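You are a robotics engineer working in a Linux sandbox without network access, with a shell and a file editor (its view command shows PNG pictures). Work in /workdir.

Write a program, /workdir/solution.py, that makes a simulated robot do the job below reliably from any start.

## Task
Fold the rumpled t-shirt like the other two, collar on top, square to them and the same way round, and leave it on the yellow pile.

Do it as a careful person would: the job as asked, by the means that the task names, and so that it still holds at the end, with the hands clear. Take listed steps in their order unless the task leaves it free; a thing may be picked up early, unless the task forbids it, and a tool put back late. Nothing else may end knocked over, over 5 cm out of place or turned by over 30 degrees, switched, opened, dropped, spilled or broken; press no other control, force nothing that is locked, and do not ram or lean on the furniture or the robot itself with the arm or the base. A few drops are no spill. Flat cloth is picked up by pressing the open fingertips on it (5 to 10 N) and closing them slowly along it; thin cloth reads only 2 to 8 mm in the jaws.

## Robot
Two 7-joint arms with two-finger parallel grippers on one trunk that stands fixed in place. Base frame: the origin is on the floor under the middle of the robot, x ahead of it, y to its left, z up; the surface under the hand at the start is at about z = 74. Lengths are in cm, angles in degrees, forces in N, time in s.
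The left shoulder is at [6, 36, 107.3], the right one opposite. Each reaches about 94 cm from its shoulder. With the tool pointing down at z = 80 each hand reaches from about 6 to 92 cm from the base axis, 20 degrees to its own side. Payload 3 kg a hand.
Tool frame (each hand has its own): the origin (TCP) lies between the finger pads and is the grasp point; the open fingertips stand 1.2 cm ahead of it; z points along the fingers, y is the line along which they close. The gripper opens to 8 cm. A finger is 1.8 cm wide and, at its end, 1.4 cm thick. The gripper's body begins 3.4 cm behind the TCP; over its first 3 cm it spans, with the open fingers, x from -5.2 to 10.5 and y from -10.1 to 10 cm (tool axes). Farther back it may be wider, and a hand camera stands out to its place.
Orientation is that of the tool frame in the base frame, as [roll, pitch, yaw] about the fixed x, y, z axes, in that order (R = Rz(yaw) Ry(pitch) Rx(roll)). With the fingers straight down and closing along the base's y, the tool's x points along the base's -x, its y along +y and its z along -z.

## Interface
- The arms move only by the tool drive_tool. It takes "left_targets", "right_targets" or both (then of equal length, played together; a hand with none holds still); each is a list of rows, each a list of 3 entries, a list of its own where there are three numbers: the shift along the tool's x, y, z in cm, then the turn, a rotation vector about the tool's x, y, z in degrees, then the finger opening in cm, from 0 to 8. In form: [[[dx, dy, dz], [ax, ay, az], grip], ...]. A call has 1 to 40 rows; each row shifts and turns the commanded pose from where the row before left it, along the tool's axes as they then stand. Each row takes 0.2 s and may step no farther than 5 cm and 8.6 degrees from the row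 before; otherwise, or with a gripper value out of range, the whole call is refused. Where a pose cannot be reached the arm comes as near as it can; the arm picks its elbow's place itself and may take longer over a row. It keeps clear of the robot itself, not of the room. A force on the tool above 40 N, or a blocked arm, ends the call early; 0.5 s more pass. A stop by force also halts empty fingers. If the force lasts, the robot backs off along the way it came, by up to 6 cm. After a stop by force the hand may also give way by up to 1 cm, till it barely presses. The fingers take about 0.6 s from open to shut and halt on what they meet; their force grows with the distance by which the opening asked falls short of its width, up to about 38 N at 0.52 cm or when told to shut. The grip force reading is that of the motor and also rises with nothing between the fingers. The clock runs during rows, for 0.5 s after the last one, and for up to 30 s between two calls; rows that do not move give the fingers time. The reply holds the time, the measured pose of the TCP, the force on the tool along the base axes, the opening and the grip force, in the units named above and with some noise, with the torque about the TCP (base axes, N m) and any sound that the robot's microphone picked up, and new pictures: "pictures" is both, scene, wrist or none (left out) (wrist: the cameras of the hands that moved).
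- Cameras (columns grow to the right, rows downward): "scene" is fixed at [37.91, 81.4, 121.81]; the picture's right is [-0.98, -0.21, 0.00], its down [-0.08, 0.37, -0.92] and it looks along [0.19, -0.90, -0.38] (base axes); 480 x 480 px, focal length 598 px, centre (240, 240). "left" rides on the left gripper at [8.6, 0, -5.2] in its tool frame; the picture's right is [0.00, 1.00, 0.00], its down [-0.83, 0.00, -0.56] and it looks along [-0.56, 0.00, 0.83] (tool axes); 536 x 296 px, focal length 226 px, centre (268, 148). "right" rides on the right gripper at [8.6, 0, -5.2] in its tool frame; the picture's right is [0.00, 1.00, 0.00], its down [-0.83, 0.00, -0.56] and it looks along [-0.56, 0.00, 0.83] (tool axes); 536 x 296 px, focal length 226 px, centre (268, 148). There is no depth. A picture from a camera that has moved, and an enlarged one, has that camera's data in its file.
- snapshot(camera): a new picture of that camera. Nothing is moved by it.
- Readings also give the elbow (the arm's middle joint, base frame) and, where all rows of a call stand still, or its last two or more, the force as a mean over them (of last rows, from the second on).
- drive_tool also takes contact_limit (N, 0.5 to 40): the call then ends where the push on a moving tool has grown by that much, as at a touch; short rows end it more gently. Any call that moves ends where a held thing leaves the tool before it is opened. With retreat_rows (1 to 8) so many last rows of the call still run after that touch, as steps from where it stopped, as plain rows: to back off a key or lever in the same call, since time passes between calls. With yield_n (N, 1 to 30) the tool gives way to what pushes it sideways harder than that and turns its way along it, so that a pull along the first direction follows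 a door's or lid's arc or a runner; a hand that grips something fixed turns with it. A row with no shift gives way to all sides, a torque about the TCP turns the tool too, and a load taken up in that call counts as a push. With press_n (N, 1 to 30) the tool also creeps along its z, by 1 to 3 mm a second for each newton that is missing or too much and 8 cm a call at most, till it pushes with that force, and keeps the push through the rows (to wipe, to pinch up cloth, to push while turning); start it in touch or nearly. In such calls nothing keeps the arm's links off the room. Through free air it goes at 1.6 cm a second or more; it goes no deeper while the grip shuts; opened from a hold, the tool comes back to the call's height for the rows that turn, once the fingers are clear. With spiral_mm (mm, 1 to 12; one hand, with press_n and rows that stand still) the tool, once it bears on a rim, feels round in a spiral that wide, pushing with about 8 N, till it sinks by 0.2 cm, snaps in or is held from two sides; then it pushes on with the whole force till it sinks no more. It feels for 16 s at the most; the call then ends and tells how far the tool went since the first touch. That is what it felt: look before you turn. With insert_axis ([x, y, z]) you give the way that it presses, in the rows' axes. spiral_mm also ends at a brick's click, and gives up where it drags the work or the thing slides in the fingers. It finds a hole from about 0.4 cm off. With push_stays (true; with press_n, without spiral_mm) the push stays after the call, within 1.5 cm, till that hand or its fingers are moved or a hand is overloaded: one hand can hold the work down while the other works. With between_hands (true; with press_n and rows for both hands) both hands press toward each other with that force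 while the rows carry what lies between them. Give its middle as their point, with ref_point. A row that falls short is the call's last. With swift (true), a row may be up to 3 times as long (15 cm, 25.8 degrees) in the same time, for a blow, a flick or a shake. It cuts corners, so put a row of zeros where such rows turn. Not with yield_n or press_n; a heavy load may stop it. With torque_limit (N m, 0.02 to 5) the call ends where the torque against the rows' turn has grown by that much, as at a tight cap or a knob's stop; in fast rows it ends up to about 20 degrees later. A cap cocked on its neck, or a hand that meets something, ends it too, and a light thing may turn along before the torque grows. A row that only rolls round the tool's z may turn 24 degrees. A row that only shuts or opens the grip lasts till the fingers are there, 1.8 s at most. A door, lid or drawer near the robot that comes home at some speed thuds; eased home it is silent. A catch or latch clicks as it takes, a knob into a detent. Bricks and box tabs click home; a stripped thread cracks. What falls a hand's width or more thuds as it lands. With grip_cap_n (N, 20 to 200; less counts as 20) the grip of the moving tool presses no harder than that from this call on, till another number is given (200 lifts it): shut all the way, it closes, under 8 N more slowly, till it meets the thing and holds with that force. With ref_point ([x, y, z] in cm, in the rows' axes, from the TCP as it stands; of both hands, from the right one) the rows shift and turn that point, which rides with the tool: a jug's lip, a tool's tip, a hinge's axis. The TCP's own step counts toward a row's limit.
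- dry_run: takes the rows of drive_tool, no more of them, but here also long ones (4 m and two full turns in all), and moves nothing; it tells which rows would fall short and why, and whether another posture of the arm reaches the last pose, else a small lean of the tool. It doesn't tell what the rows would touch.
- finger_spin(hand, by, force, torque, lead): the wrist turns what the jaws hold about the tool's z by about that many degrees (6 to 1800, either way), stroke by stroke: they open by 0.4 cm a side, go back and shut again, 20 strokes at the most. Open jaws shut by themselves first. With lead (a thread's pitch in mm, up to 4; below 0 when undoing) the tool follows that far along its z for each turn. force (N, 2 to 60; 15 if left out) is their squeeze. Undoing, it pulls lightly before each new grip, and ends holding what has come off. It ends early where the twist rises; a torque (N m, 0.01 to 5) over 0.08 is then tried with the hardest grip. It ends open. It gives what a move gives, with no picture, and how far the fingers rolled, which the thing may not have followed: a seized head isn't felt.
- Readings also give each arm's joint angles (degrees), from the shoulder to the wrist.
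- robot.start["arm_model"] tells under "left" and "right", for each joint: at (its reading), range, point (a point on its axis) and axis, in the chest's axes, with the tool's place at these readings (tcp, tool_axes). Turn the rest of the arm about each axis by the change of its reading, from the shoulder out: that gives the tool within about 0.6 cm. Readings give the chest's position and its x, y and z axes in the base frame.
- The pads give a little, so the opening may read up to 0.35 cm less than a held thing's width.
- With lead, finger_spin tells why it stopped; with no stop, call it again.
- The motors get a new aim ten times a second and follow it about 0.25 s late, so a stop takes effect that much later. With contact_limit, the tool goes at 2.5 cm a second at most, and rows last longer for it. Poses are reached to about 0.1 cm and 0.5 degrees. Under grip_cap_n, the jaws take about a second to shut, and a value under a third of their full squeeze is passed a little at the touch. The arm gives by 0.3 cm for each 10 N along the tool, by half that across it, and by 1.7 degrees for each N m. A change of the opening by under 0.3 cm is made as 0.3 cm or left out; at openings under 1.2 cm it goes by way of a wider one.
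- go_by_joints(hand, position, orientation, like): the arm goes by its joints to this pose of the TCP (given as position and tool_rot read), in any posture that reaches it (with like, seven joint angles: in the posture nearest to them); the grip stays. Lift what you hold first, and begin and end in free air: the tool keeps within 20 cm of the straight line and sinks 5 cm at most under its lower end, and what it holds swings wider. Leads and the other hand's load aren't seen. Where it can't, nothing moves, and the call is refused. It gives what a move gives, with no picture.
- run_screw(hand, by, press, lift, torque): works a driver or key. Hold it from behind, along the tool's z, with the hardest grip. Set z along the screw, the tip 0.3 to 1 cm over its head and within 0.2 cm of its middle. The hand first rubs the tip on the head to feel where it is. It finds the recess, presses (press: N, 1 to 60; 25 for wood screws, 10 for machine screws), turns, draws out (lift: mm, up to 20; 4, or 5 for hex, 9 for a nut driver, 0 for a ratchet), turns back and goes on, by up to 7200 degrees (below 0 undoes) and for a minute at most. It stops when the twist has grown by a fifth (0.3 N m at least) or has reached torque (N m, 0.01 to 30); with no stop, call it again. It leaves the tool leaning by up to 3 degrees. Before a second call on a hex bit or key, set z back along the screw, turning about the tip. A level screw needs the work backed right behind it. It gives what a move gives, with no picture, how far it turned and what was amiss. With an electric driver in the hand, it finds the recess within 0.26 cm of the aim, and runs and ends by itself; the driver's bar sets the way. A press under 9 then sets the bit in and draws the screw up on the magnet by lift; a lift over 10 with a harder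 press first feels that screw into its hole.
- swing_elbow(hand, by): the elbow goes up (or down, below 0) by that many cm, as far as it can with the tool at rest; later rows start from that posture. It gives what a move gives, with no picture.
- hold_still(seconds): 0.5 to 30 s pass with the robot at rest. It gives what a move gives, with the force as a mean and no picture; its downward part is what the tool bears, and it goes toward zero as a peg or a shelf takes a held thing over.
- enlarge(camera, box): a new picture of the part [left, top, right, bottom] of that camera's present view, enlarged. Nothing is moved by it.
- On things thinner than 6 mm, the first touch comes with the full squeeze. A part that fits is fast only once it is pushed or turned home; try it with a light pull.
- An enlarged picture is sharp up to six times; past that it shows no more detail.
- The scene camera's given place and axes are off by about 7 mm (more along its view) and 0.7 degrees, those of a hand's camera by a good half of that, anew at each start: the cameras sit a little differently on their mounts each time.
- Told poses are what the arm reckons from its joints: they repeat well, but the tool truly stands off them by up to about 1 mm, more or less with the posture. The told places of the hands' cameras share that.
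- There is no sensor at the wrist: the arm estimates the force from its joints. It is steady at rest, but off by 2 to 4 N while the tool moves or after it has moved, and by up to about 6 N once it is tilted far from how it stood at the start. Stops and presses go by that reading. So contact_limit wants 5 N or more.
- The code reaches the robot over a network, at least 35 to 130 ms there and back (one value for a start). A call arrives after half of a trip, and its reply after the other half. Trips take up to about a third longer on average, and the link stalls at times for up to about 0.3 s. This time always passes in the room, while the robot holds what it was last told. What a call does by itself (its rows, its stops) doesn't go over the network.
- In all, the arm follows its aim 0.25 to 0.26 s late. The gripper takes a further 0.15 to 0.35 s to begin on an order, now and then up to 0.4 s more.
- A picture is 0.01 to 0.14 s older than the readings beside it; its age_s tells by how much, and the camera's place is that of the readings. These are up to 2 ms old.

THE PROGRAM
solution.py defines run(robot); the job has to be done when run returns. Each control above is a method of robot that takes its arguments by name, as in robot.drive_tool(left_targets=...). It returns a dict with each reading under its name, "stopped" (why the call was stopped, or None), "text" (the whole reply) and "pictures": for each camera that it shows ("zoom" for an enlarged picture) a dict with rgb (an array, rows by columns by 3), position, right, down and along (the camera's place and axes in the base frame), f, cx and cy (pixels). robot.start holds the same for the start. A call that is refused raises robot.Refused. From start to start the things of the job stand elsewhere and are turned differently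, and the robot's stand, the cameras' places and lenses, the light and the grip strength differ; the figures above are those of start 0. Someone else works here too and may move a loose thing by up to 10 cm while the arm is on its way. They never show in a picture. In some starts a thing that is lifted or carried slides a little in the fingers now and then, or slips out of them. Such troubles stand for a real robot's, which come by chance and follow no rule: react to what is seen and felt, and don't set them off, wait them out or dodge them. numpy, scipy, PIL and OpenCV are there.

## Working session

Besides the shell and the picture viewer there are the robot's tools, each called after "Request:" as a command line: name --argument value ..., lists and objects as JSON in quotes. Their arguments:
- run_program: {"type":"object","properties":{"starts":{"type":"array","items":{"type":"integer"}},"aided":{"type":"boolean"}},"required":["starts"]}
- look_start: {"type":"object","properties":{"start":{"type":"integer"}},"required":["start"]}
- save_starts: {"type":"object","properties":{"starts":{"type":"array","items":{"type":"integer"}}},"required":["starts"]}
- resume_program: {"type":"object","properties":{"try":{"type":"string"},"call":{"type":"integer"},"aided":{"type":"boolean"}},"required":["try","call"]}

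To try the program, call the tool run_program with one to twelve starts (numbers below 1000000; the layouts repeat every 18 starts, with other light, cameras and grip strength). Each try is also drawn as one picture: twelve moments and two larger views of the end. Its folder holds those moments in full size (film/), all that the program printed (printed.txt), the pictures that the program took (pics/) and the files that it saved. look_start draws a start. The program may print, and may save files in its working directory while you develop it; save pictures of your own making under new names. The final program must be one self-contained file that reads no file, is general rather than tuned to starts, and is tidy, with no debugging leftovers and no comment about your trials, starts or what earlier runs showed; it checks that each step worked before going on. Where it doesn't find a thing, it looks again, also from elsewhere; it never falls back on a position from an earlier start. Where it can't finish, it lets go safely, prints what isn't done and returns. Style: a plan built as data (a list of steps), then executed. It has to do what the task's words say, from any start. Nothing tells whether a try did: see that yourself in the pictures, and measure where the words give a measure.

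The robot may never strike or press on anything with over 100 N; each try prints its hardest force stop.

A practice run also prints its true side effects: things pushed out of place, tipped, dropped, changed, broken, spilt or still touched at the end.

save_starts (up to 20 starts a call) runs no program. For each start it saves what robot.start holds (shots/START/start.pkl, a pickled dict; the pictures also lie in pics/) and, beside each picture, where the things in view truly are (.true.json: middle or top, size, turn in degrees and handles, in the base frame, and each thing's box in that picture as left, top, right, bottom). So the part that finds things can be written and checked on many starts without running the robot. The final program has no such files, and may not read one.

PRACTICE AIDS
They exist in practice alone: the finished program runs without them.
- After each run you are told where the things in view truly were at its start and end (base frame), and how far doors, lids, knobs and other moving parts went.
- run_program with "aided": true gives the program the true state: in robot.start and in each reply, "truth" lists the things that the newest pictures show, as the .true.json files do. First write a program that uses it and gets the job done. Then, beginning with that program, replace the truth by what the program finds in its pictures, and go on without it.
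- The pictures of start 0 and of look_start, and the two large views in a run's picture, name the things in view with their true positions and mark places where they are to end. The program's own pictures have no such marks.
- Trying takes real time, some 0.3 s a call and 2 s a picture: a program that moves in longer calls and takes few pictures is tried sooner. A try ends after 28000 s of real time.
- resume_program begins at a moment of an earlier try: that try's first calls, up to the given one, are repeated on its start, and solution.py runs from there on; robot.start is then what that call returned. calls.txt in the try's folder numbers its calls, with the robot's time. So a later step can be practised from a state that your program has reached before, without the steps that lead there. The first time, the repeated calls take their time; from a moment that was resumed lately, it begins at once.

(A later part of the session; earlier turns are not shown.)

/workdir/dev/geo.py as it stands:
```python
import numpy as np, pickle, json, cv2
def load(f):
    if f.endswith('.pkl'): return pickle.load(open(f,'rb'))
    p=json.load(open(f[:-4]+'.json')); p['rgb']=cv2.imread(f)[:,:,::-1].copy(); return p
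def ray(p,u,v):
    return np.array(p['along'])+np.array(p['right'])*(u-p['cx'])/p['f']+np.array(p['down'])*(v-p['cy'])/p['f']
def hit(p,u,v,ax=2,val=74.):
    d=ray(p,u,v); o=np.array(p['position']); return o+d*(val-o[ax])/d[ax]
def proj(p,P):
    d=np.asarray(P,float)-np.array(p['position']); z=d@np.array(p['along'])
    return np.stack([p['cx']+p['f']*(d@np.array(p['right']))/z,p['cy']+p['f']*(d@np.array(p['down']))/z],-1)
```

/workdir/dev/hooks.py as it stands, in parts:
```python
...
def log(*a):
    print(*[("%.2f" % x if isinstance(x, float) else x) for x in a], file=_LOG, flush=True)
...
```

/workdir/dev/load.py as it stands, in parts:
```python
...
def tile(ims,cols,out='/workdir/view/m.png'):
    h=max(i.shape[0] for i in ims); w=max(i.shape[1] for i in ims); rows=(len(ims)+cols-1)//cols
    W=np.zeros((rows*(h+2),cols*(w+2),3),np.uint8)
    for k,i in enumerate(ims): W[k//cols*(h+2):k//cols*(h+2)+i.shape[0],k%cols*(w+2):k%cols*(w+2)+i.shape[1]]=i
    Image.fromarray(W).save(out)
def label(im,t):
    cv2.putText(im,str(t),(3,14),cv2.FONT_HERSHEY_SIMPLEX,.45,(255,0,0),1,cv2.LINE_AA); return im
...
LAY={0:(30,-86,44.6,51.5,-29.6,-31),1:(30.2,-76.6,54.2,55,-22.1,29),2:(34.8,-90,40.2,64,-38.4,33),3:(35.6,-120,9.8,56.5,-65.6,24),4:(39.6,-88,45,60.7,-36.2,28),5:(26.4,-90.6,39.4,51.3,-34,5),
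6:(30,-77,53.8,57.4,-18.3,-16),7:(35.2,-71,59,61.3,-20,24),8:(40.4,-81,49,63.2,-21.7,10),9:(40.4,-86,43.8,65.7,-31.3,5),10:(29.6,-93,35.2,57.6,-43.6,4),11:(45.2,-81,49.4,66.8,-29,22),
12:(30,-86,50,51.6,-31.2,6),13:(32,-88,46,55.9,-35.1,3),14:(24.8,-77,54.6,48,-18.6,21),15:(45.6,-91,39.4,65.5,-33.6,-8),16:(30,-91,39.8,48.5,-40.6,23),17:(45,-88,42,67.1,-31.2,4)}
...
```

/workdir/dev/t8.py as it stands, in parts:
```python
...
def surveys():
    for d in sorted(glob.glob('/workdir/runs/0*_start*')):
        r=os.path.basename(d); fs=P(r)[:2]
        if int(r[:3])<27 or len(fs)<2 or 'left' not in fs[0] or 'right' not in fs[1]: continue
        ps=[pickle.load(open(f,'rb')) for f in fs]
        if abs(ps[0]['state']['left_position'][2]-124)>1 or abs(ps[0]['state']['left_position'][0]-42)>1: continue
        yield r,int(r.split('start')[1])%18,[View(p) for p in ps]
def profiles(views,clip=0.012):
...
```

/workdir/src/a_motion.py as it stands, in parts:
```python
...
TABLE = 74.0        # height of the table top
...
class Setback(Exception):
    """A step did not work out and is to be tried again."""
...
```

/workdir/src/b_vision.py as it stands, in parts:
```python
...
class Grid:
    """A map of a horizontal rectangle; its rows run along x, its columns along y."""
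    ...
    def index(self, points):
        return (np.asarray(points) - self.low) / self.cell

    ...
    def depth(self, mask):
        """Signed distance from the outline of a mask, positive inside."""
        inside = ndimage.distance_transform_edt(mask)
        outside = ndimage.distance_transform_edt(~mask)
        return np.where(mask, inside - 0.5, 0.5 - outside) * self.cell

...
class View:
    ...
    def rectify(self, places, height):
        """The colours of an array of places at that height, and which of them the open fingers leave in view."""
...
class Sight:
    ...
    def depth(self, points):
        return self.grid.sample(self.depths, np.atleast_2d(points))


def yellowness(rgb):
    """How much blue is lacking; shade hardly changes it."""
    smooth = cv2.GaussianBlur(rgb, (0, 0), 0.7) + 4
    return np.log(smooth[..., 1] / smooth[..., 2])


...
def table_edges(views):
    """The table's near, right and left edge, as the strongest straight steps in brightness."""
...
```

```bash
cd /workdir && cat src/b_vision.py src/b_wshape.py src/b_xholds.py
```

```text
# ---------------------------------------------------------------- pictures

class Grid:
    """A map of a horizontal rectangle; its rows run along x, its columns along y."""

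    def __init__(self, low, high, cell=0.2):
        self.low, self.cell = vec(low), cell
        axes = [np.arange(a, b, cell) for a, b in zip(low, high)]
        self.xy = np.stack(np.meshgrid(*axes, indexing="ij"), -1)
        self.shape = self.xy.shape[:2]

    def index(self, points):
        return (np.asarray(points) - self.low) / self.cell

    def fill(self, polygon):
        mask = np.zeros(self.shape, np.uint8)
        cv2.fillPoly(mask, [np.round(self.index(polygon)[:, ::-1] * 16).astype(np.int32)], 1, shift=4)
        return mask > 0

    def sample(self, image, points):
        return ndimage.map_coordinates(image, np.moveaxis(self.index(points), -1, 0), order=1, mode="nearest")

    def depth(self, mask):
        """Signed distance from the outline of a mask, positive inside."""
        inside = ndimage.distance_transform_edt(mask)
        outside = ndimage.distance_transform_edt(~mask)
        return np.where(mask, inside - 0.5, 0.5 - outside) * self.cell

    def blobs(self, mask, least=15.0):
        """Connected parts of a mask, the largest first."""
        labels, count = ndimage.label(mask)
        areas = np.bincount(labels.ravel())[1:] * self.cell ** 2
        return [labels == i + 1 for i in np.argsort(-areas) if areas[i] >= least]

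    def outline(self, mask):
        contours, _ = cv2.findContours(mask.astype(np.uint8), cv2.RETR_EXTERNAL, cv2.CHAIN_APPROX_NONE)
        return max(contours, key=len)[:, 0, ::-1] * self.cell + self.low


class View:
    """A picture of a hand's camera."""

    def __init__(self, picture):
        self.rgb = np.asarray(picture["rgb"], np.float32)
        self.origin = vec(picture["position"])
        self.axes = np.array([picture["right"], picture["down"], picture["along"]], float)
        self.focal = picture["f"]
        self.centre = vec(picture["cx"], picture["cy"]) - 0.5

    def project(self, points):
        local = (points - self.origin) @ self.axes.T
        return local[..., :2] / np.maximum(local[..., 2:], 1e-3) * self.focal + self.centre

    def rectify(self, places, height):
        """The colours of an array of places at that height, and which of them the open fingers leave in view."""
        pixels = self.project(np.dstack([places, np.full(places.shape[:2], height)])).astype(np.float32)
        rgb = cv2.remap(self.rgb, pixels[..., 0], pixels[..., 1], cv2.INTER_LINEAR, borderMode=cv2.BORDER_REPLICATE)
        right, down = np.moveaxis((pixels - self.centre) / self.focal, -1, 0)
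        seen = np.all((pixels >= 1) & (pixels <= vec(self.rgb.shape[1::-1]) - 2), -1)
        return rgb, seen & ~((down > 0.27) & (np.abs(right) > 0.33) & (np.abs(right) < 0.1 + 1.8 * down))


class Sight:
    """The shirt on a map of the table; cells that are hidden or off the table may be cloth or not."""

    def __init__(self, view, grid, rgb, mask, seen):
        self.view, self.grid, self.rgb, self.mask = view, grid, rgb, mask
        self.points = grid.xy[mask]
        self.depths = grid.depth(mask)
        self.room = grid.depth(mask | ~seen)
        self.clearance = grid.depth(seen)
        outline = grid.outline(mask)
        self.outline = outline[self.in_view(outline)]

    def in_view(self, points):
        return self.grid.sample(self.clearance, points) > 0.7

    def depth(self, points):
        return self.grid.sample(self.depths, np.atleast_2d(points))


def yellowness(rgb):
    """How much blue is lacking; shade hardly changes it."""
    smooth = cv2.GaussianBlur(rgb, (0, 0), 0.7) + 4
    return np.log(smooth[..., 1] / smooth[..., 2])


def cloth_mask(rgb, valid):
    """Yellow cloth with the paint spots on it, told from the bare table by its colour."""
    score = yellowness(rgb)
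    if valid.sum() < 100:
        return np.zeros_like(valid)
    bare = np.percentile(score[valid], 12)
    strong = valid & (score > bare + 0.4)
    if strong.sum() < 30:
        return np.zeros_like(valid)
    plain = valid & (score < bare + 0.2)
    mask = valid & (score > np.median(score[plain]) * 0.58 + np.median(score[strong]) * 0.42)
    return ndimage.binary_opening(ndimage.binary_fill_holes(mask), iterations=1)


def table_edges(views):
    """The table's near, right and left edge, as the strongest straight steps in brightness."""
    grid = Grid((16, -125), (80, 95), 0.4)
    steps = []
    for view in views:
        rgb, seen = view.rectify(grid.xy, TABLE)
        light = cv2.GaussianBlur(np.log(rgb.mean(2) + 8), (0, 0), 1.0)
        cloth = yellowness(rgb) > np.median(yellowness(rgb)[seen]) + 0.35
        seen = ndimage.binary_erosion(seen, iterations=4) & (grid.depth(cloth) < -3.5)
        steps.append([np.where(seen, np.clip(g, -0.03, 0.03), np.nan) for g in np.gradient(light)])

    def profile(axis, span):
        stack = np.concatenate([np.compress(span, s[axis], 1 - axis) for s in steps], 1 - axis)
        count = np.isfinite(stack).sum(1 - axis)
        return np.nansum(stack, 1 - axis) / np.maximum(count, 30), count

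    xs, ys = grid.xy[:, 0, 0], grid.xy[0, :, 1]
    rise, count = profile(0, np.abs(ys + 15) < 60)
    near = xs[np.argmax(rise * count * (np.abs(xs - 39) < 18))]
    rise, count = profile(1, (xs > near + 2) & (xs < near + 26))
    inside = ys[np.argmax(ndimage.uniform_filter1d(np.nansum([s[0][np.abs(xs - near) < 0.7].sum(0) for s in steps], 0), 200))]
    edges = []
    for side in (-1, 1):
        fall = -side * rise * (side * (ys - inside) > 15)
        found = np.flatnonzero(fall > 0.016)
        if len(found):
            first = ys[found][np.argmin(np.abs(ys[found] - inside))]
            edges.append(ys[np.argmax(fall * (np.abs(ys - first) < 1.5))])
        else:
            edges.append(side * np.max(side * ys[count > 15]))
    return near, edges[0], edges[1]


def rectangle(points):
    """The least rectangle round points: a frame in its middle, with x along its length and ahead, and its size."""
    middle, (a, b), angle = cv2.minAreaRect(np.float32(points))
    return Frame(middle, wrap(2 * (angle if a > b else angle + 90)) / 2), vec(max(a, b), min(a, b))


def corners(size):
    return np.array([[1, 1], [-1, 1], [-1, -1], [1, -1]]) * size / 2


def tip_of(sight, direction, margin):
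    """The most pointed place within a margin of the cloth's end in a direction, and the way from there into the cloth."""
    reach = sight.outline @ direction
    ends = sight.outline[reach > reach.max() - margin]
    around = np.linalg.norm(ends[:, None] - sight.points[::3], axis=2) < 10
    tip = ends[np.argmin(around.mean(1) - 0.0015 * ends @ direction)]
    return tip, unit(sight.points[np.linalg.norm(sight.points - tip, axis=1) < 4.5].mean(0) - tip)


def edge_near(view, point, way, height=0.4):
    """Where the cloth begins on the line through a point, in a close view."""
    steps, offsets = np.meshgrid(np.arange(-3.5, 5.05, 0.1), np.arange(-0.7, 0.75, 0.1))
    places = point + steps[..., None] * way + offsets[..., None] * across(way)
    score = np.median(yellowness(view.rectify(places, TABLE + height)[0]), 0)
    bare, cloth = np.percentile(score[:30], 15), np.percentile(score[-45:], 85)
    if cloth - bare < 0.25:
        raise Setback("the edge of the shirt is not where it was")
    inside = score > (cloth + bare) / 2
    return point + way * steps[0, np.argmin(np.cumsum(inside - 0.5))]


def hanging_length(view, grip):
    """How far the cloth hangs below a grip, seen from the side."""
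    sideways = vec(across(unit(grip[:2] - view.origin[:2])), 0)
    drops, shifts = np.meshgrid(np.arange(5, grip[2] - TABLE + 3, 0.25), np.arange(-14, 14, 0.25), indexing="ij")
    pixels = np.float32(view.project(grip + shifts[..., None] * sideways - drops[..., None] * vec(0, 0, 1)))
    rgb = cv2.remap(view.rgb, pixels[..., 0], pixels[..., 1], cv2.INTER_LINEAR)
    labels, count = ndimage.label(cloth_mask(rgb, rgb.sum(2) > 0))
    if not count:
        raise Setback("the shirt does not hang from the hand")
    return float(drops[labels == 1 + np.argmax(np.bincount(labels.ravel())[1:])].max())


def find_collar(view, frame, height):
    """The lowest point of the seam round a neck at the far end of a frame, in that frame; None if there is no such seam."""
    grid = Grid((-18, -16), (18, 16), 0.15)
    rgb, seen = view.rectify(frame.world(grid.xy), TABLE + height)
    light = np.log(rgb[..., :2].mean(2) + 8)
    dark = np.clip((cv2.GaussianBlur(light, (0, 0), 4) - cv2.GaussianBlur(light, (0, 0), 1.2)) / 0.02, -1, 1)
    dark *= grid.depth(cloth_mask(rgb, seen)) > 0.7
    lows = Grid((-1, -6), (9, 6), 0.15).xy.reshape(-1, 1, 2)
    arc = vec(1, 0) - np.array([heading(angle) for angle in np.linspace(-65, 65, 40)])
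    scores = np.max([grid.sample(dark, lows + radius * arc).mean(1) for radius in np.arange(4.6, 7.1, 0.3)], 0)
    log("collar", scores.max(), lows[np.argmax(scores), 0])  #D
    return lows[np.argmax(scores), 0] if scores.max() > 0.68 else None

# ---------------------------------------------------------------- the shape of a t-shirt

# Half of the flat outline: (distance from the hem, distance from the middle line).
HEM, ARMPIT, CUFF_LOW, CUFF_HIGH, SHOULDER, NECK, NAPE = HALF = np.array(
    [[0, 16.1], [28.2, 15.0], [23.6, 20.0], [31.2, 25.4], [38.8, 14.6], [42.3, 5.3], [41.2, 0]])
MIDDLE = vec(22, 0)
MIRROR = vec(1, -1)
PATTERN = np.vstack([HALF, HALF[-2::-1] * MIRROR])
PATTERN_GRID = Grid((-20, -45), (65, 45), 0.25)
PATTERN_DEPTH = PATTERN_GRID.depth(PATTERN_GRID.fill(PATTERN))


def densely(polygon, step=1.0):
    """Points along a closed polygon."""
    ends = np.roll(polygon, -1, 0)
    return np.vstack([np.linspace(a, b, int(np.ceil(norm(b - a) / step)), endpoint=False) for a, b in zip(polygon, ends)])


class Shape:
    """The pattern as it lies on the table: placed in a frame, the part to the right of a crease folded over."""

    def __init__(self, values):
        self.frame = Frame(values[:2], values[2])
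        angle, offset = values[3:] if len(values) > 3 else (0, -80)
        self.crease = Frame(MIDDLE + heading(angle + 90) * offset, angle)

    def world(self, points):
        local = self.crease.local(points)
        return self.frame.world(self.crease.world(np.stack([local[..., 0], np.abs(local[..., 1])], -1)))

    def way(self, direction, flap):
        """Where a direction in one part of the pattern points on the table."""
        return (direction @ self.crease.axes.T * MIRROR ** flap) @ self.crease.axes @ self.frame.axes

    def flap(self, point):
        """0 for a point of the pattern that lies in the larger part, 1 for one that is folded over."""
        return int(self.crease.local(point)[1] < 0)

    def layers(self, points):
        """How deep points of the table lie within each of the two parts."""
        local = self.crease.local(self.frame.local(points))
        return np.array([np.minimum(PATTERN_GRID.sample(PATTERN_DEPTH, self.crease.world(local * flip)), local[..., 1])
                         for flip in (1, MIRROR)])


def flat_guesses(grid, mask):
    """The places where the flat pattern overlaps best with a mask."""
    cells = Grid(grid.xy[mask].mean(0) - 48, grid.xy[mask].mean(0) + 48, 1.5)
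    seen = np.float32(grid.sample(np.pad(mask[1:-1, 1:-1], 1).astype(float), cells.xy)) - 0.3
    patch = Grid((-36, -36), (36.1, 36.1), cells.cell)
    found = []
    for angle in range(0, 360, 6):
        turned = Frame((0, 0), angle)
        shape = np.float32(patch.fill(turned.world(PATTERN - MIDDLE)))
        _, score, _, (column, row) = cv2.minMaxLoc(cv2.matchTemplate(seen, shape, cv2.TM_CCORR))
        found.append((score / shape.sum(), vec(cells.xy[row, column] + 36 - turned.world(MIDDLE), angle)))
    return best_apart(found, 2, 3)


def folded_guesses(grid, mask, edge):
    """The creases along a straight side of a mask whose folded shapes overlap best with it."""
    cells = Grid((-60, 0), (60, 55), 1.5)
    inner = PATTERN_GRID.xy[::4, ::4][PATTERN_DEPTH[::4, ::4] > 0]
    middle = edge.local(grid.xy[mask])[:, 0].mean()
    seen = grid.sample(np.pad(mask[1:-1, 1:-1], 1).astype(float), edge.world(cells.xy + vec(middle, 0) + 0.75)) > 0.5
    found = []
    for angle in range(0, 360, 4):
        turned = Frame(MIDDLE, angle).local(inner)
        for offset in np.arange(*np.percentile(turned[:, 1], [4, 52]), 1.5):
            shape = np.zeros(cells.shape, bool)
            shape[tuple(cells.index(np.c_[turned[:, 0], np.abs(turned[:, 1] - offset)]).astype(int).T)] = True
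            shift = int(round(np.nonzero(shape)[0].mean() - np.nonzero(seen)[0].mean()))
            shape = np.roll(shape, -shift, 0)
            crease = Frame(MIDDLE + heading(angle + 90) * offset, angle)
            origin = edge.world(crease.local((0, 0)) + vec(middle - shift * cells.cell, 0))
            found.append(((shape & seen).sum() / (shape | seen).sum(), vec(origin, edge.angle - angle, angle, offset)))
    return best_apart(found, 3, 4)


def best_apart(found, index, count):
    """The best of some scored guesses whose angles differ."""
    chosen = []
    for _, guess in sorted(found, key=lambda f: -f[0]):
        if len(chosen) < count and all(abs(wrap(guess[index] - other[index])) > 15 for other in chosen):
            chosen.append(guess)
    return chosen


def straight_sides(outline):
    """Frames along the longest straight sides of an outline, with the inside to their left."""
    hull = cv2.approxPolyDP(cv2.convexHull(np.float32(outline)), 1.2, True)[:, 0]
    sides = []
    for a, b in sorted(zip(hull, np.roll(hull, -1, 0)), key=lambda side: -norm(side[1] - side[0]))[:3]:
        if norm(b - a) > 24:
            inward = Frame(a, bearing(b - a)).local(outline)[:, 1].mean() > 0
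            sides.append(Frame(a, bearing(b - a)) if inward else Frame(b, bearing(a - b)))
    return sides


def fit_shape(sight, guesses):
    """The shape that fits best, starting from some guesses; its match is the share of the outline that it explains."""
    grid, outline, rim = sight.grid, sight.outline[::4], densely(PATTERN)

    def misfit(values):
        shape = Shape(values)
        return np.r_[shape.layers(outline).max(0), np.minimum(grid.sample(sight.room, shape.world(rim)), 0)]

    fits = [optimize.least_squares(misfit, guess, loss="cauchy", f_scale=0.6, max_nfev=25, x_scale=[1, 1, 2, 2, 1][:len(guess)])
            for guess in guesses]
    best = min(fits, key=lambda fit: fit.cost)
    shape = Shape(best.x)
    shape.match = float(np.mean(np.abs(best.fun[:len(outline)]) < 1.0))
    return shape


def find_shape(sight):
    """How the shirt lies: flat, or else folded over once."""
    flat = fit_shape(sight, flat_guesses(sight.grid, sight.mask))
    guesses = [guess for side in straight_sides(sight.outline) for guess in folded_guesses(sight.grid, sight.mask, side)]
    if flat.match > 0.72 or not guesses:
        return flat
    return max(flat, fit_shape(sight, guesses), key=lambda shape: shape.match)


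def find_hem(sight):
    """The flat shape that ends at the hem, if the outline has a square end as wide as a shirt's body; else None."""
    points, found = sight.grid.xy[::2, ::2][sight.mask[::2, ::2]], []
    for angle in range(0, 360, 2):
        turned = Frame((0, 0), angle)
        u, v = turned.local(points).T
        end = np.percentile(u, 0.5)
        beside = v[u < end + 17]
        right, left = np.percentile(beside, [0.5, 99.5])
        if 26.5 < left - right < 35 and u.max() - end > 27:
            fill = len(beside) * (2 * sight.grid.cell) ** 2 / (17 * (left - right))
            found.append((fill, *turned.world((end, (left + right) / 2)), angle))
    log("hem fill", max(found, default=[0])[0])  #D
    return Shape(max(found)[1:]) if found and max(found)[0] > 0.9 else None


def is_face_up(sight, shape):
    """Whether the print shows on the body of the shirt."""
    u, v = np.moveaxis(shape.frame.local(sight.grid.xy), -1, 0)
    score = yellowness(sight.rgb)[(np.abs(u - 16) < 9) & (np.abs(v) < 10) & (sight.depths > 2)]
    log("print", (score < np.median(score) * 0.6).sum() * sight.grid.cell ** 2)  #D
    return bool((score < np.median(score) * 0.6).sum() * sight.grid.cell ** 2 > 1.0)


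def edge_agrees(sight, shape, points, tolerance=1.3):
    """The share of these points of the pattern's edge that lie on the outline, of those in view."""
    places = shape.world(points)
    places = places[sight.in_view(places)]
    return float(np.mean(np.abs(sight.depth(places)) < tolerance)) if len(places) else 1.0


def collar_tips(view, frame):
    """The two ends of the collar of a shirt that lies flat in a frame, in that frame."""
    grid = Grid((33, -13), (48, 13), 0.1)
    points = grid.xy[grid.blobs(cloth_mask(*view.rectify(frame.world(grid.xy), TABLE + 0.3)), 0)[0]]
    return np.array([points[np.argmax(points @ (1, 0.15 * side))] for side in (1, -1)])


def is_flat(sight, shape):
    """Whether the body lies spread out, with something of both sleeves beside it."""
    rim = densely(PATTERN)
    hem, flanks = rim[rim[:, 0] < 0.1], rim[(rim[:, 0] > 0.1) & (rim[:, 0] < 21)]
    top = rim[(rim[:, 0] > 38) & (np.abs(rim[:, 1]) < 12)]
    u, v = shape.frame.local(sight.points).T
    sleeves = [np.sum((u > 18) & (v * side > 16.5)) * sight.grid.cell ** 2 for side in (1, -1)]
    agreement = [edge_agrees(sight, shape, part, slack) for part, slack in ((hem, 1.5), (flanks, 1.3), (top, 2.0))]
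    log("flat?", np.array(agreement) * 100, np.array(sleeves))  #D
    return min(agreement) > 0.8 and min(sleeves) > 3

# ---------------------------------------------------------------- where to hold the shirt

# Pairs of points of the pattern from which it hangs flat: (direction that then points up, first holds, second holds).
ALONG_TOP = np.array([[30.8, 22.3], [32.3, 20.4], [33.8, 18.5], [35.0, 16.9], [36.2, 15.2], [37.2, 13.4], [37.9, 11.8],
                      [38.5, 10.2], [39.1, 8.6], [39.7, 7.0]])
ON_SLEEVE = np.array([[30.8, 22.3], [33.8, 18.5], [26.2, 19.8]])
HEM_HOLD = vec(1.2, 14.1)
CORNER_HOLD = vec(2.0, 14.7)
BY_SIDE = [(vec(0, side), ON_SLEEVE * (1, side), [CORNER_HOLD * (1, side)]) for side in (1, -1)]
BY_SHOULDERS = [(vec(1, 0), ALONG_TOP, ALONG_TOP * MIRROR)]
JAWS = 3.6   # opening of the fingers for a pinch


class Holds:
    """Two points of the pattern, one for each hand, and where they lie on the table."""

    def __init__(self, shape, up, left, right):
        self.up = up
        self.sideways = across(up) * np.sign((left - right) @ across(up))
        self.points = {"left": left, "right": right}
        self.places = {h: shape.world(p) for h, p in self.points.items()}
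        self.yaws = {h: bearing(shape.way(-self.sideways * SIDE[h], shape.flap(p))) for h, p in self.points.items()}
        self.ways = {h: shape.way(-up, shape.flap(p)) for h, p in self.points.items()}
        self.turn = wrap(bearing(self.places["left"] - self.places["right"]) - 90)

    def within_reach(self):
        return (abs(self.turn) < 104 and norm(self.places["left"] - self.places["right"]) > 19
                and all(pinching(h, self.places[h], self.yaws[h])[1] < 0.3 for h in HANDS))


def lies_free(sight, shape, point, up):
    """Whether the fingers find one flat piece of the shirt, and no other, at a point near the pattern's edge."""
    fingers = shape.world(point + np.outer(np.linspace(-0.6, 0.6, 5) * JAWS, up))
    rim = densely(PATTERN)
    return (abs(shape.crease.local(point)[1]) > 3.5 and sight.in_view(fingers).all()
            and shape.layers(fingers)[1 - shape.flap(point)].max() < -0.3 and sight.depth(fingers[2])[0] > 0.3
            and edge_agrees(sight, shape, rim[np.linalg.norm(rim - point, axis=1) < 3.5], 1.6) > 0.6)


def free_holds(sight, shape, pairs):
    """The holds of these pairs that can be taken, the best first."""
    found = []
    for up, *lists in pairs:
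        firsts, seconds = ([(rank, p) for rank, p in enumerate(points) if lies_free(sight, shape, p, up)] for points in lists)
        for (rank, first), (other_rank, second) in itertools.product(firsts, seconds):
            for holds in (Holds(shape, up, first, second), Holds(shape, up, second, first)):
                if holds.within_reach():
                    found.append((rank + other_rank + abs(holds.turn) / 20, holds))
    return [holds for _, holds in sorted(found, key=lambda f: f[0])]


def hem_holds(sight, shape):
    """The holds at the corners of the hem that can be taken, as its outline shows them."""
    u, v = shape.frame.local(sight.points).T
    points = []
    for side in (1, -1):
        beside = side * (np.max(side * v[u < 5]) - 2.0)
        points.append(vec(u[np.abs(v - beside) < 0.5].min() + HEM_HOLD[0], beside))
    if not sight.in_view(shape.world(np.array(points) - vec(1.4, 0))).all():
        return []
    found = [Holds(shape, vec(-1, 0), *pair) for pair in (points, points[::-1])]
    return sorted((holds for holds in found if holds.within_reach()), key=lambda holds: abs(holds.turn))


def choose_holds(sight, hem, face_up):
    """The holds for laying the shirt out next, and whether it is to be laid crosswise, as it must to turn it round."""

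    def ends_face_down(holds):
        """It does if the left hand holds the wearer's right side."""
        return face_up in (None, holds.sideways[1] > 0)

    by_hem = hem_holds(sight, hem) if hem else []
    for holds in filter(ends_face_down, by_hem):
        return holds, False
    shape = find_shape(sight)
    log("fit", shape.match, "crease", wrap(shape.crease.angle), shape.crease.local((22, 0))[1], "angle", wrap(shape.frame.angle))  #D
    by_shoulders, by_side = (free_holds(sight, shape, pairs) if shape.match > 0.55 else [] for pairs in (BY_SHOULDERS, BY_SIDE))
    for holds in [*filter(ends_face_down, by_shoulders), *by_side]:
        return holds, False
    for holds in by_shoulders + by_hem:
        return holds, True
    raise Undone("the shirt offers no good hold")
```

```bash
cd /workdir && cat dev/t8.py dev/e19.py dev/hooks.py dev/build.sh dev/load.py
```

```text
exec(open('/workdir/dev/load.py').read()); QUIET[0]=1
def surveys():
    for d in sorted(glob.glob('/workdir/runs/0*_start*')):
        r=os.path.basename(d); fs=P(r)[:2]
        if int(r[:3])<27 or len(fs)<2 or 'left' not in fs[0] or 'right' not in fs[1]: continue
        ps=[pickle.load(open(f,'rb')) for f in fs]
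        if abs(ps[0]['state']['left_position'][2]-124)>1 or abs(ps[0]['state']['left_position'][0]-42)>1: continue
        yield r,int(r.split('start')[1])%18,[View(p) for p in ps]
def profiles(views,clip=0.012):
    grid=Grid((16,-125),(80,95),0.4); out=[]
    for view in views:
        rgb,seen=view.rectify(grid.xy,TABLE)
        light=np.log(rgb.mean(2)+8)
        cloth=yellowness(rgb)>np.median(yellowness(rgb)[seen])+0.35
        seen=ndimage.binary_erosion(seen,iterations=4)&(grid.depth(cloth)<-3.5)
        res=[]
        for axis in (0,1):
            sig=lambda s:(s,4) if axis==0 else (4,s)
            order=(1,0) if axis==0 else (0,1)
            g=ndimage.gaussian_filter(light,sig(1.0),order=order)
            g=g-ndimage.median_filter(g,size=(15,1) if axis==0 else (1,15))
            res.append(np.where(seen,np.clip(g/clip,0 if axis==0 else -1,1),0))
        out.append(res)
    return grid,out
if __name__=='__main__':
    rows=[]
    for r,l,views in surveys():
        grid,out=profiles(views); xs=grid.xy[:,0,0]
        prof=sum(ndimage.maximum_filter1d((o[0]**2).sum(1)*.4,3) for o in out)*(np.abs(xs-39)<18)
        i=np.argmax(prof); second=prof[np.abs(xs-xs[i])>2.5].max()
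        rows.append((l,r,xs[i],prof[i],second,table_edges(views)))
    for l in range(18):
        R=[x for x in rows if x[0]==l]
        if R: print(l,len(R),'near',sorted({round(float(x[2]),1) for x in R}),'best>= %.0f'%min(x[3] for x in R),'second<= %.0f'%max(x[4] for x in R),'old left',sorted({round(float(x[5][2])) for x in R}),'right',sorted({round(float(x[5][1])) for x in R}))
def pat(job):
    arms, pile = job.arms, job.pile
    hand = "right"
    for u, v in ((3, 0), (-7, 0), (3, 0)):
        point = pile.world((u, v))
        rot = reaching(hand, vec(point, TABLE + 10), tool(pile.angle))
        arms.travel(**{hand: (*fingers_at(point, PILE_TOP + 6.5, rot), 6.0)})
        arms.move(speed=2.5, options={"contact_limit": 6}, **{hand: fingers_at(point, PILE_TOP + 0.5, rot)})
        log("PAT", u, v, arms.position(hand)[2] - FINGERTIP - TABLE - PILE_TOP)
        arms.go(**{hand: fingers_at(point, PILE_TOP + 6.5, rot)})
    side = pile.world((0, 27))
    job.withdraw({"right": job.aside("right"), "left": (vec(side, TABLE + 25), tool(pile.angle - 90, 40), OPEN)})
    arms.call("snapshot", camera="scene"); log("PEEK #%d" % _N[0], "pat")
    peek(job, "side", "left")

def run(robot):
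    global SETBACKS
    SETBACKS = 6
    h = int(abs(robot.start["left_position"][1] * 100 + robot.start["right_position"][0] * 100))
    PAR.update(until=260, no_retry=True, lean=15 * (h % 2))
    log("PAR", PAR)
    PLAN.insert(-1, ("pat", pat, Job.return_pile))
    try:
        carry_out(Job(robot))
    except Exception:
        log(traceback.format_exc())

import time, pickle, traceback
np.set_printoptions(precision=1, suppress=True)
PAR = {}
_LOG = open("log.txt", "w"); _T0 = time.time(); _N = [0]
def log(*a):
    print(*[("%.2f" % x if isinstance(x, float) else x) for x in a], file=_LOG, flush=True)
def note(job, tag):
    L = job.arms.state
    log("  ", tag, "#%d" % _N[0], "t", L["clock"], *[f"{h[0]} {L[h+'_position']} Fz{L[h+'_force'][2]} w{L[h+'_grip_width']} g{L[h+'_finger_force']}" for h in HANDS])
_call = Arms.call
def _logged(self, control, **k):
    r = _call(self, control, **k); _N[0] += 1
    ex = [l for l in r["text"].split("\n") if ("reach" in l or "stopped" in l or "left the" in l or "sound" in l) and "as much as was asked" not in l]
    if ex: log("   !!", "#%d" % _N[0], ex)
    tr = None
    for t in r.get("truth") or []:
        if "own_corners" in t and r["pictures"]:
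            tr = t; log("   TRUE #%d" % _N[0], t["own_corners"], "neck", t["neck"], "open", t["lies_open"], "top", t["top_z"])
    for c, p in r["pictures"].items():
        pickle.dump({**p, "truth": r.get("truth"), "state": {k: v for k, v in self.state.items() if k.startswith(("left", "right", "clock"))}}, open("p%03d_%s.pkl" % (_N[0], c), "wb"))
    return r
Arms.call = _logged
def extra_look(job):
    for c in ("left", "right", "scene"): job.arms.call("snapshot", camera=c)
def save(job, name="job"):
    pickle.dump({k: (("F", v.origin, v.angle) if isinstance(v, Frame) else v) for k, v in job.__dict__.items() if k not in ("arms", "sight")}, open(name + ".pkl", "wb"))
def restore(job, path):
    job.sight = None
    job.__dict__.update({k: (Frame(*v[1:]) if isinstance(v, tuple) and isinstance(v[0], str) else v) for k, v in pickle.load(open(path, "rb")).items()})
    return job
def true_shirt(job):
    for t in job.arms.state.get("truth") or []:
        if "own_corners" in t: return np.array(t["own_corners"])
import sys
def peek(job, tag, *hands):
    for h in hands:
        job.arms.call("snapshot", camera=h); log("GLIMPSE #%d" % _N[0], tag, h)
#!/bin/bash
cd /workdir; cat src/*.py dev/hooks.py "$@" > solution.py; python3 -m py_compile solution.py && date
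import sys,glob,json,re,os,pickle
sys.path.insert(0,'/workdir/dev')
import geo
from PIL import Image
for _f in sorted(glob.glob('/workdir/src/*.py')): exec(compile(open(_f).read(),_f,'exec'))
np.set_printoptions(precision=1,suppress=True,linewidth=200)
def pics(run): return sorted(f for f in glob.glob(f'/workdir/runs/{run}/pics/*.png') if '/000_' not in f)
def V(f): return View(geo.load(f))
def up(im): return np.ascontiguousarray(np.clip(im,0,255).astype(np.uint8)[::-1,::-1])
def tile(ims,cols,out='/workdir/view/m.png'):
    h=max(i.shape[0] for i in ims); w=max(i.shape[1] for i in ims); rows=(len(ims)+cols-1)//cols
    W=np.zeros((rows*(h+2),cols*(w+2),3),np.uint8)
    for k,i in enumerate(ims): W[k//cols*(h+2):k//cols*(h+2)+i.shape[0],k%cols*(w+2):k%cols*(w+2)+i.shape[1]]=i
    Image.fromarray(W).save(out)
def label(im,t):
    cv2.putText(im,str(t),(3,14),cv2.FONT_HERSHEY_SIMPLEX,.45,(255,0,0),1,cv2.LINE_AA); return im
def P(run,n=None):
    fs=sorted(glob.glob(f'/workdir/runs/{run}/p[0-9]*.pkl'))
    if n is None: return fs
    return pickle.load(open(fs[n] if n<0 else glob.glob(f'/workdir/runs/{run}/p{n:03d}_*.pkl')[0],'rb'))
def tshirt(p):
    for t in p.get('truth') or []:
        if 'own_corners' in t: return t
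def topdown(p,centre=None,r=32,cell=.17,z=74.4,marks=True):
    t=tshirt(p)
    if centre is None: centre=vec(t['centre'][:2])
    g=Grid(centre-r,centre+r,cell); rgb,seen=View(p).rectify(g.xy,z); im=np.clip(rgb,0,255).astype(np.uint8)
    if t and marks:
        for q,c in zip(t['own_corners']+[t['neck']],[(255,0,0),(255,0,0),(0,0,255),(0,0,255),(0,160,0)]):
            i=g.index(vec(q[:2])); cv2.circle(im,(int(i[1]),int(i[0])),3,c,-1)
    return up(im)
def mkjob(run,n=None):
    j=Job.__new__(Job); f=sorted(glob.glob(f'/workdir/runs/{run}/job*.pkl')); f=f[0] if n is None else [g for g in f if g.endswith('%03d.pkl'%n)][0]
    j.__dict__.update({k: (Frame(*v[1:]) if isinstance(v, tuple) and isinstance(v[0], str) else v) for k, v in pickle.load(open(f,'rb')).items()})
    if isinstance(j.pile,tuple): j.pile,j.pile_size=Frame(j.pile[0],wrap(2*bearing(j.pile[2]))/2),j.pile[1][::-1]
    return j
def canvas(p,c,r=32,cell=.17,z=74.4):
    G=Grid(c-r,c+r,cell); return G,np.clip(View(p).rectify(G.xy,z)[0],0,255).astype(np.uint8)
def dots(im,G,pts,col=(0,0,255),r=0):
    for q in G.index(np.array(pts).reshape(-1,2)): cv2.circle(im,(int(round(q[1])),int(round(q[0]))),r,col,-1)
# layout: near, right, left, pile x, y, collar direction
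LAY={0:(30,-86,44.6,51.5,-29.6,-31),1:(30.2,-76.6,54.2,55,-22.1,29),2:(34.8,-90,40.2,64,-38.4,33),3:(35.6,-120,9.8,56.5,-65.6,24),4:(39.6,-88,45,60.7,-36.2,28),5:(26.4,-90.6,39.4,51.3,-34,5),
6:(30,-77,53.8,57.4,-18.3,-16),7:(35.2,-71,59,61.3,-20,24),8:(40.4,-81,49,63.2,-21.7,10),9:(40.4,-86,43.8,65.7,-31.3,5),10:(29.6,-93,35.2,57.6,-43.6,4),11:(45.2,-81,49.4,66.8,-29,22),
12:(30,-86,50,51.6,-31.2,6),13:(32,-88,46,55.9,-35.1,3),14:(24.8,-77,54.6,48,-18.6,21),15:(45.6,-91,39.4,65.5,-33.6,-8),16:(30,-91,39.8,48.5,-40.6,23),17:(45,-88,42,67.1,-31.2,4)}

_N=[0]; PAR={}; QUIET=[0]
def log(*a):
    if not QUIET[0]: print(*[("%.2f" % x if isinstance(x, float) else x) for x in a])
```

```bash
cd /workdir && cat > dev/t9.py <<'E'
exec(open('/workdir/dev/t8.py').read().split("if __name__")[0])
import matplotlib; matplotlib.use('Agg')
import matplotlib.pyplot as plt
S={}
for r,l,views in surveys(): S.setdefault(l,[]).append((r,views))
fig,ax=plt.subplots(9,2,figsize=(14,12))
for l,a in zip(sorted(S),ax.ravel()):
    for r,views in S[l]:
        grid,out=profiles(views); xs=grid.xy[:,0,0]; ys=grid.xy[0,:,1]
        prof=sum(ndimage.maximum_filter1d((o[0]**2).sum(1)*.4,3) for o in out)*(np.abs(xs-39)<18)
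        near=xs[np.argmax(prof)]
        rows=(xs>near+1)&(xs<near+30)
        p=np.array([(o[1][rows]*np.abs(o[1][rows])).sum(0)*.4 for o in out])
        a.plot(ys,p[0],'b',lw=.5); a.plot(ys,p[1],'r',lw=.5)
    a.axvline(LAY[l][1],c='g',lw=.5); a.axvline(LAY[l][2],c='g',lw=.5); a.set_title(l,fontsize=8,pad=1); a.set_ylim(-32,32)
plt.tight_layout(); plt.savefig('view/m.png',dpi=80)
E
python3 dev/t9.py
```

```text
Traceback (most recent call last):
  File "/workdir/dev/t9.py", line 2, in <module>
    import matplotlib; matplotlib.use('Agg')
    ^^^^^^^^^^^^^^^^^
ModuleNotFoundError: No module named 'matplotlib'
```

```bash
cd /workdir && cat > dev/t9.py <<'E'
exec(open('/workdir/dev/t8.py').read().split("if __name__")[0])
S={}
for r,l,views in surveys(): S.setdefault(l,[]).append((r,views))
ims=[]
for l in sorted(S):
    im=np.full((100,550,3),255,np.uint8)
    for y in LAY[l][1:3]: cv2.line(im,(int((y+125)/.4),0),(int((y+125)/.4),99),(0,200,0),1)
    for r,views in S[l]:
        grid,out=profiles(views); xs=grid.xy[:,0,0]; ys=grid.xy[0,:,1]
        prof=sum(ndimage.maximum_filter1d((o[0]**2).sum(1)*.4,3) for o in out)*(np.abs(xs-39)<18)
        near=xs[np.argmax(prof)]
        rows=(xs>near+1)&(xs<near+30)
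        p=np.array([(o[1][rows]*np.abs(o[1][rows])).sum(0)*.4 for o in out])
        for q,c in zip(p,((0,0,255),(255,0,0))):
            cv2.polylines(im,[np.int32(np.c_[np.arange(len(q)),50-q*1.6])],False,c,1)
    ims.append(label(im,l))
tile(ims,2)
E
python3 dev/t9.py
```

```text
(no output)
```

View /workdir/view/m.png

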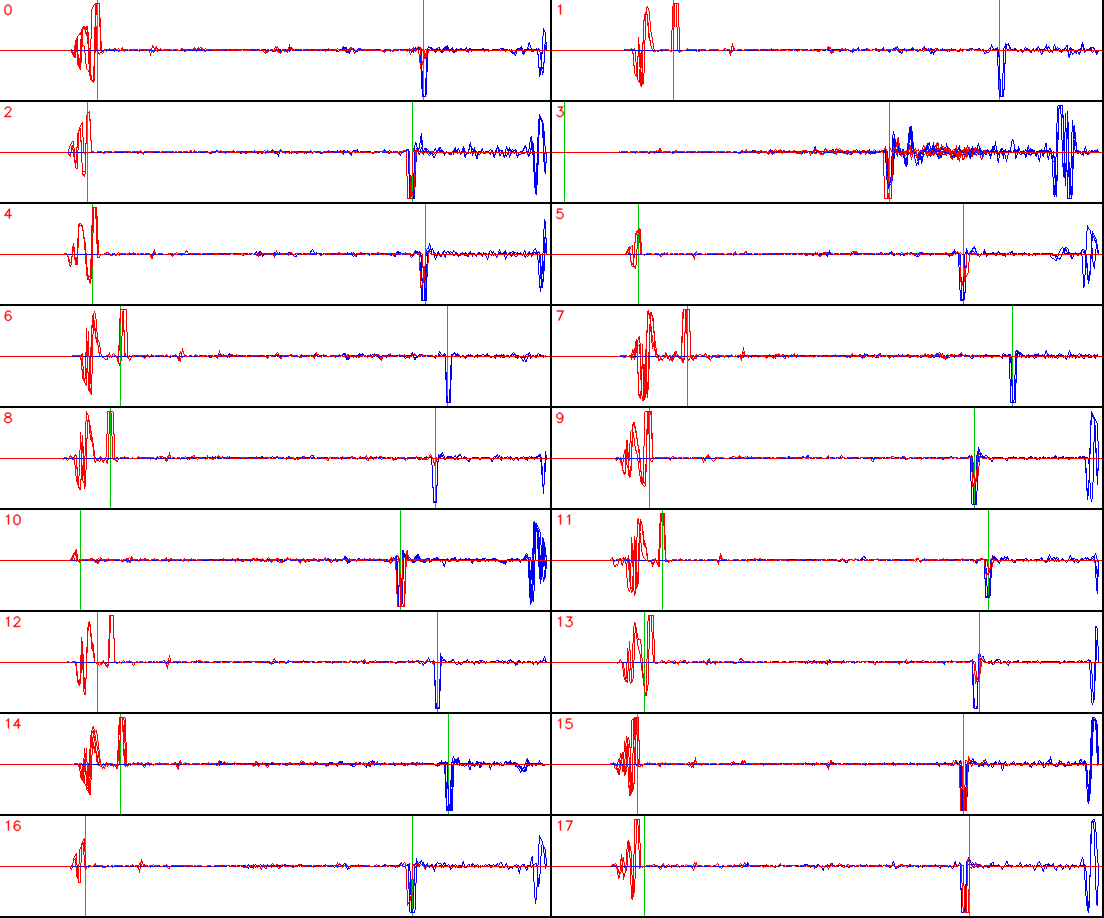

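```bash
cd /workdir && python3 - <<'E'
import re
s=open('src/b_vision.py').read()
a=s.index('def table_edges'); b=s.index('def rectangle')
new='''def table_edges(views):
    """The near, right and left edge of the table under the cloth, as long, straight and sharp steps in brightness."""
    grid = Grid((16, -125), (80, 95), 0.4)
    xs, ys = grid.xy[:, 0, 0], grid.xy[0, :, 1]
    along, sideways, cloths, seens = [], [], [], []
    for view in views:
        rgb, seen = view.rectify(grid.xy, TABLE)
        light = np.log(rgb.mean(2) + 8)
        cloths.append(seen & (yellowness(rgb) > np.median(yellowness(rgb)[seen]) + 0.35))
        seens.append(ndimage.binary_erosion(seen, iterations=4) & (grid.depth(cloths[-1]) < -3.5))
        for steps, image, seen in ((along, light, seens[-1]), (sideways, light.T, seens[-1].T)):
            slope = ndimage.gaussian_filter(image, (1, 4), order=(1, 0))
            sharp = np.clip((slope - ndimage.median_filter(slope, (15, 1))) / 0.012, -1, 1) * seen
            steps.append(sharp * np.abs(sharp) * grid.cell)
    lengths = ndimage.maximum_filter1d(np.maximum(along, 0).sum(2), 3).sum(0) * (np.abs(xs - 39) < 18)
    near = xs[np.argmax(ndimage.uniform_filter1d(lengths, 3))]
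    cloth = grid.xy[np.any(cloths, 0) & (grid.xy[..., 0] > near)]
    if lengths.max() < 80 or len(cloth) < 500:
        raise Setback("the table with the shirts was not seen")
    rows, inside = (xs > near + 1) & (xs < near + 30), np.median(cloth[:, 1])
    edges = []
    for side in (-1, 1):
        falls = (-side * np.array(sideways)[:, :, rows].sum(2)).max(0) * (side * (ys - inside) > 0)
        ends = ys[falls > 12] if falls.max() > 12 else ys[np.any(seens, 0)[rows].sum(0) > 15][[0, -1]]
        ends = ends[side * (ends - inside) > 0]
        edges.append(side * np.min(side * ends) + 0.5 * side)
    return near, edges[0], edges[1]


'''
open('src/b_vision.py','w').write(s[:a]+new+s[b:])
E
cat > dev/t10.py <<'E'
exec(open('/workdir/dev/t8.py').read().split("if __name__")[0])
R={}
for r,l,views in surveys(): R.setdefault(l,[]).append(table_edges(views))
for l in sorted(R): a=np.array(R[l]); print(l,len(a),a.min(0),a.max(0))
E
time python3 dev/t10.py
```

```text
0 6 [ 30.  -87.5  43.9] [ 30.4 -85.9  44.3]
1 4 [ 30.  -75.9  53.9] [ 30.4 -75.1  54.7]
2 4 [ 34.8 -92.7  38.3] [ 35.2 -89.5  39.5]
3 5 [ 35.2 -97.1   8.3] [ 36.  -96.7   9.5]
4 3 [ 39.6 -87.1  43.5] [ 40.  -86.7  44.3]
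5 5 [ 25.6 -90.7  38.3] [ 26.4 -90.3  38.7]
6 3 [ 30.4 -76.3  53.9] [ 30.4 -75.1  53.9]
7 5 [ 34.8 -71.9  58.7] [ 35.6 -70.7  59.5]
8 5 [ 40.4 -81.1  48.7] [ 40.4 -80.3  48.7]
9 4 [ 40.  -87.1  43.1] [ 40.4 -85.9  43.5]
10 7 [ 29.6 -95.5  33.9] [ 30.4 -94.7  34.7]
11 3 [ 45.2 -80.7  48.7] [ 45.6 -80.7  49.5]
12 2 [ 35.2 -80.3  49.5] [ 35.6 -80.3  49.5]
13 3 [ 40.4 -85.9  43.9] [ 40.8 -85.1  43.9]
14 5 [ 25.2 -76.7  53.5] [ 25.6 -75.5  54.7]
15 7 [ 45.2 -92.7  38.7] [ 45.6 -91.1  39.5]
16 3 [ 29.6 -92.3  38.3] [ 30.4 -91.9  39.1]
17 3 [ 45.2 -91.1  39.1] [ 45.2 -90.7  39.1]
real	0m11.804s
user	0m10.936s
sys	0m1.027s
```

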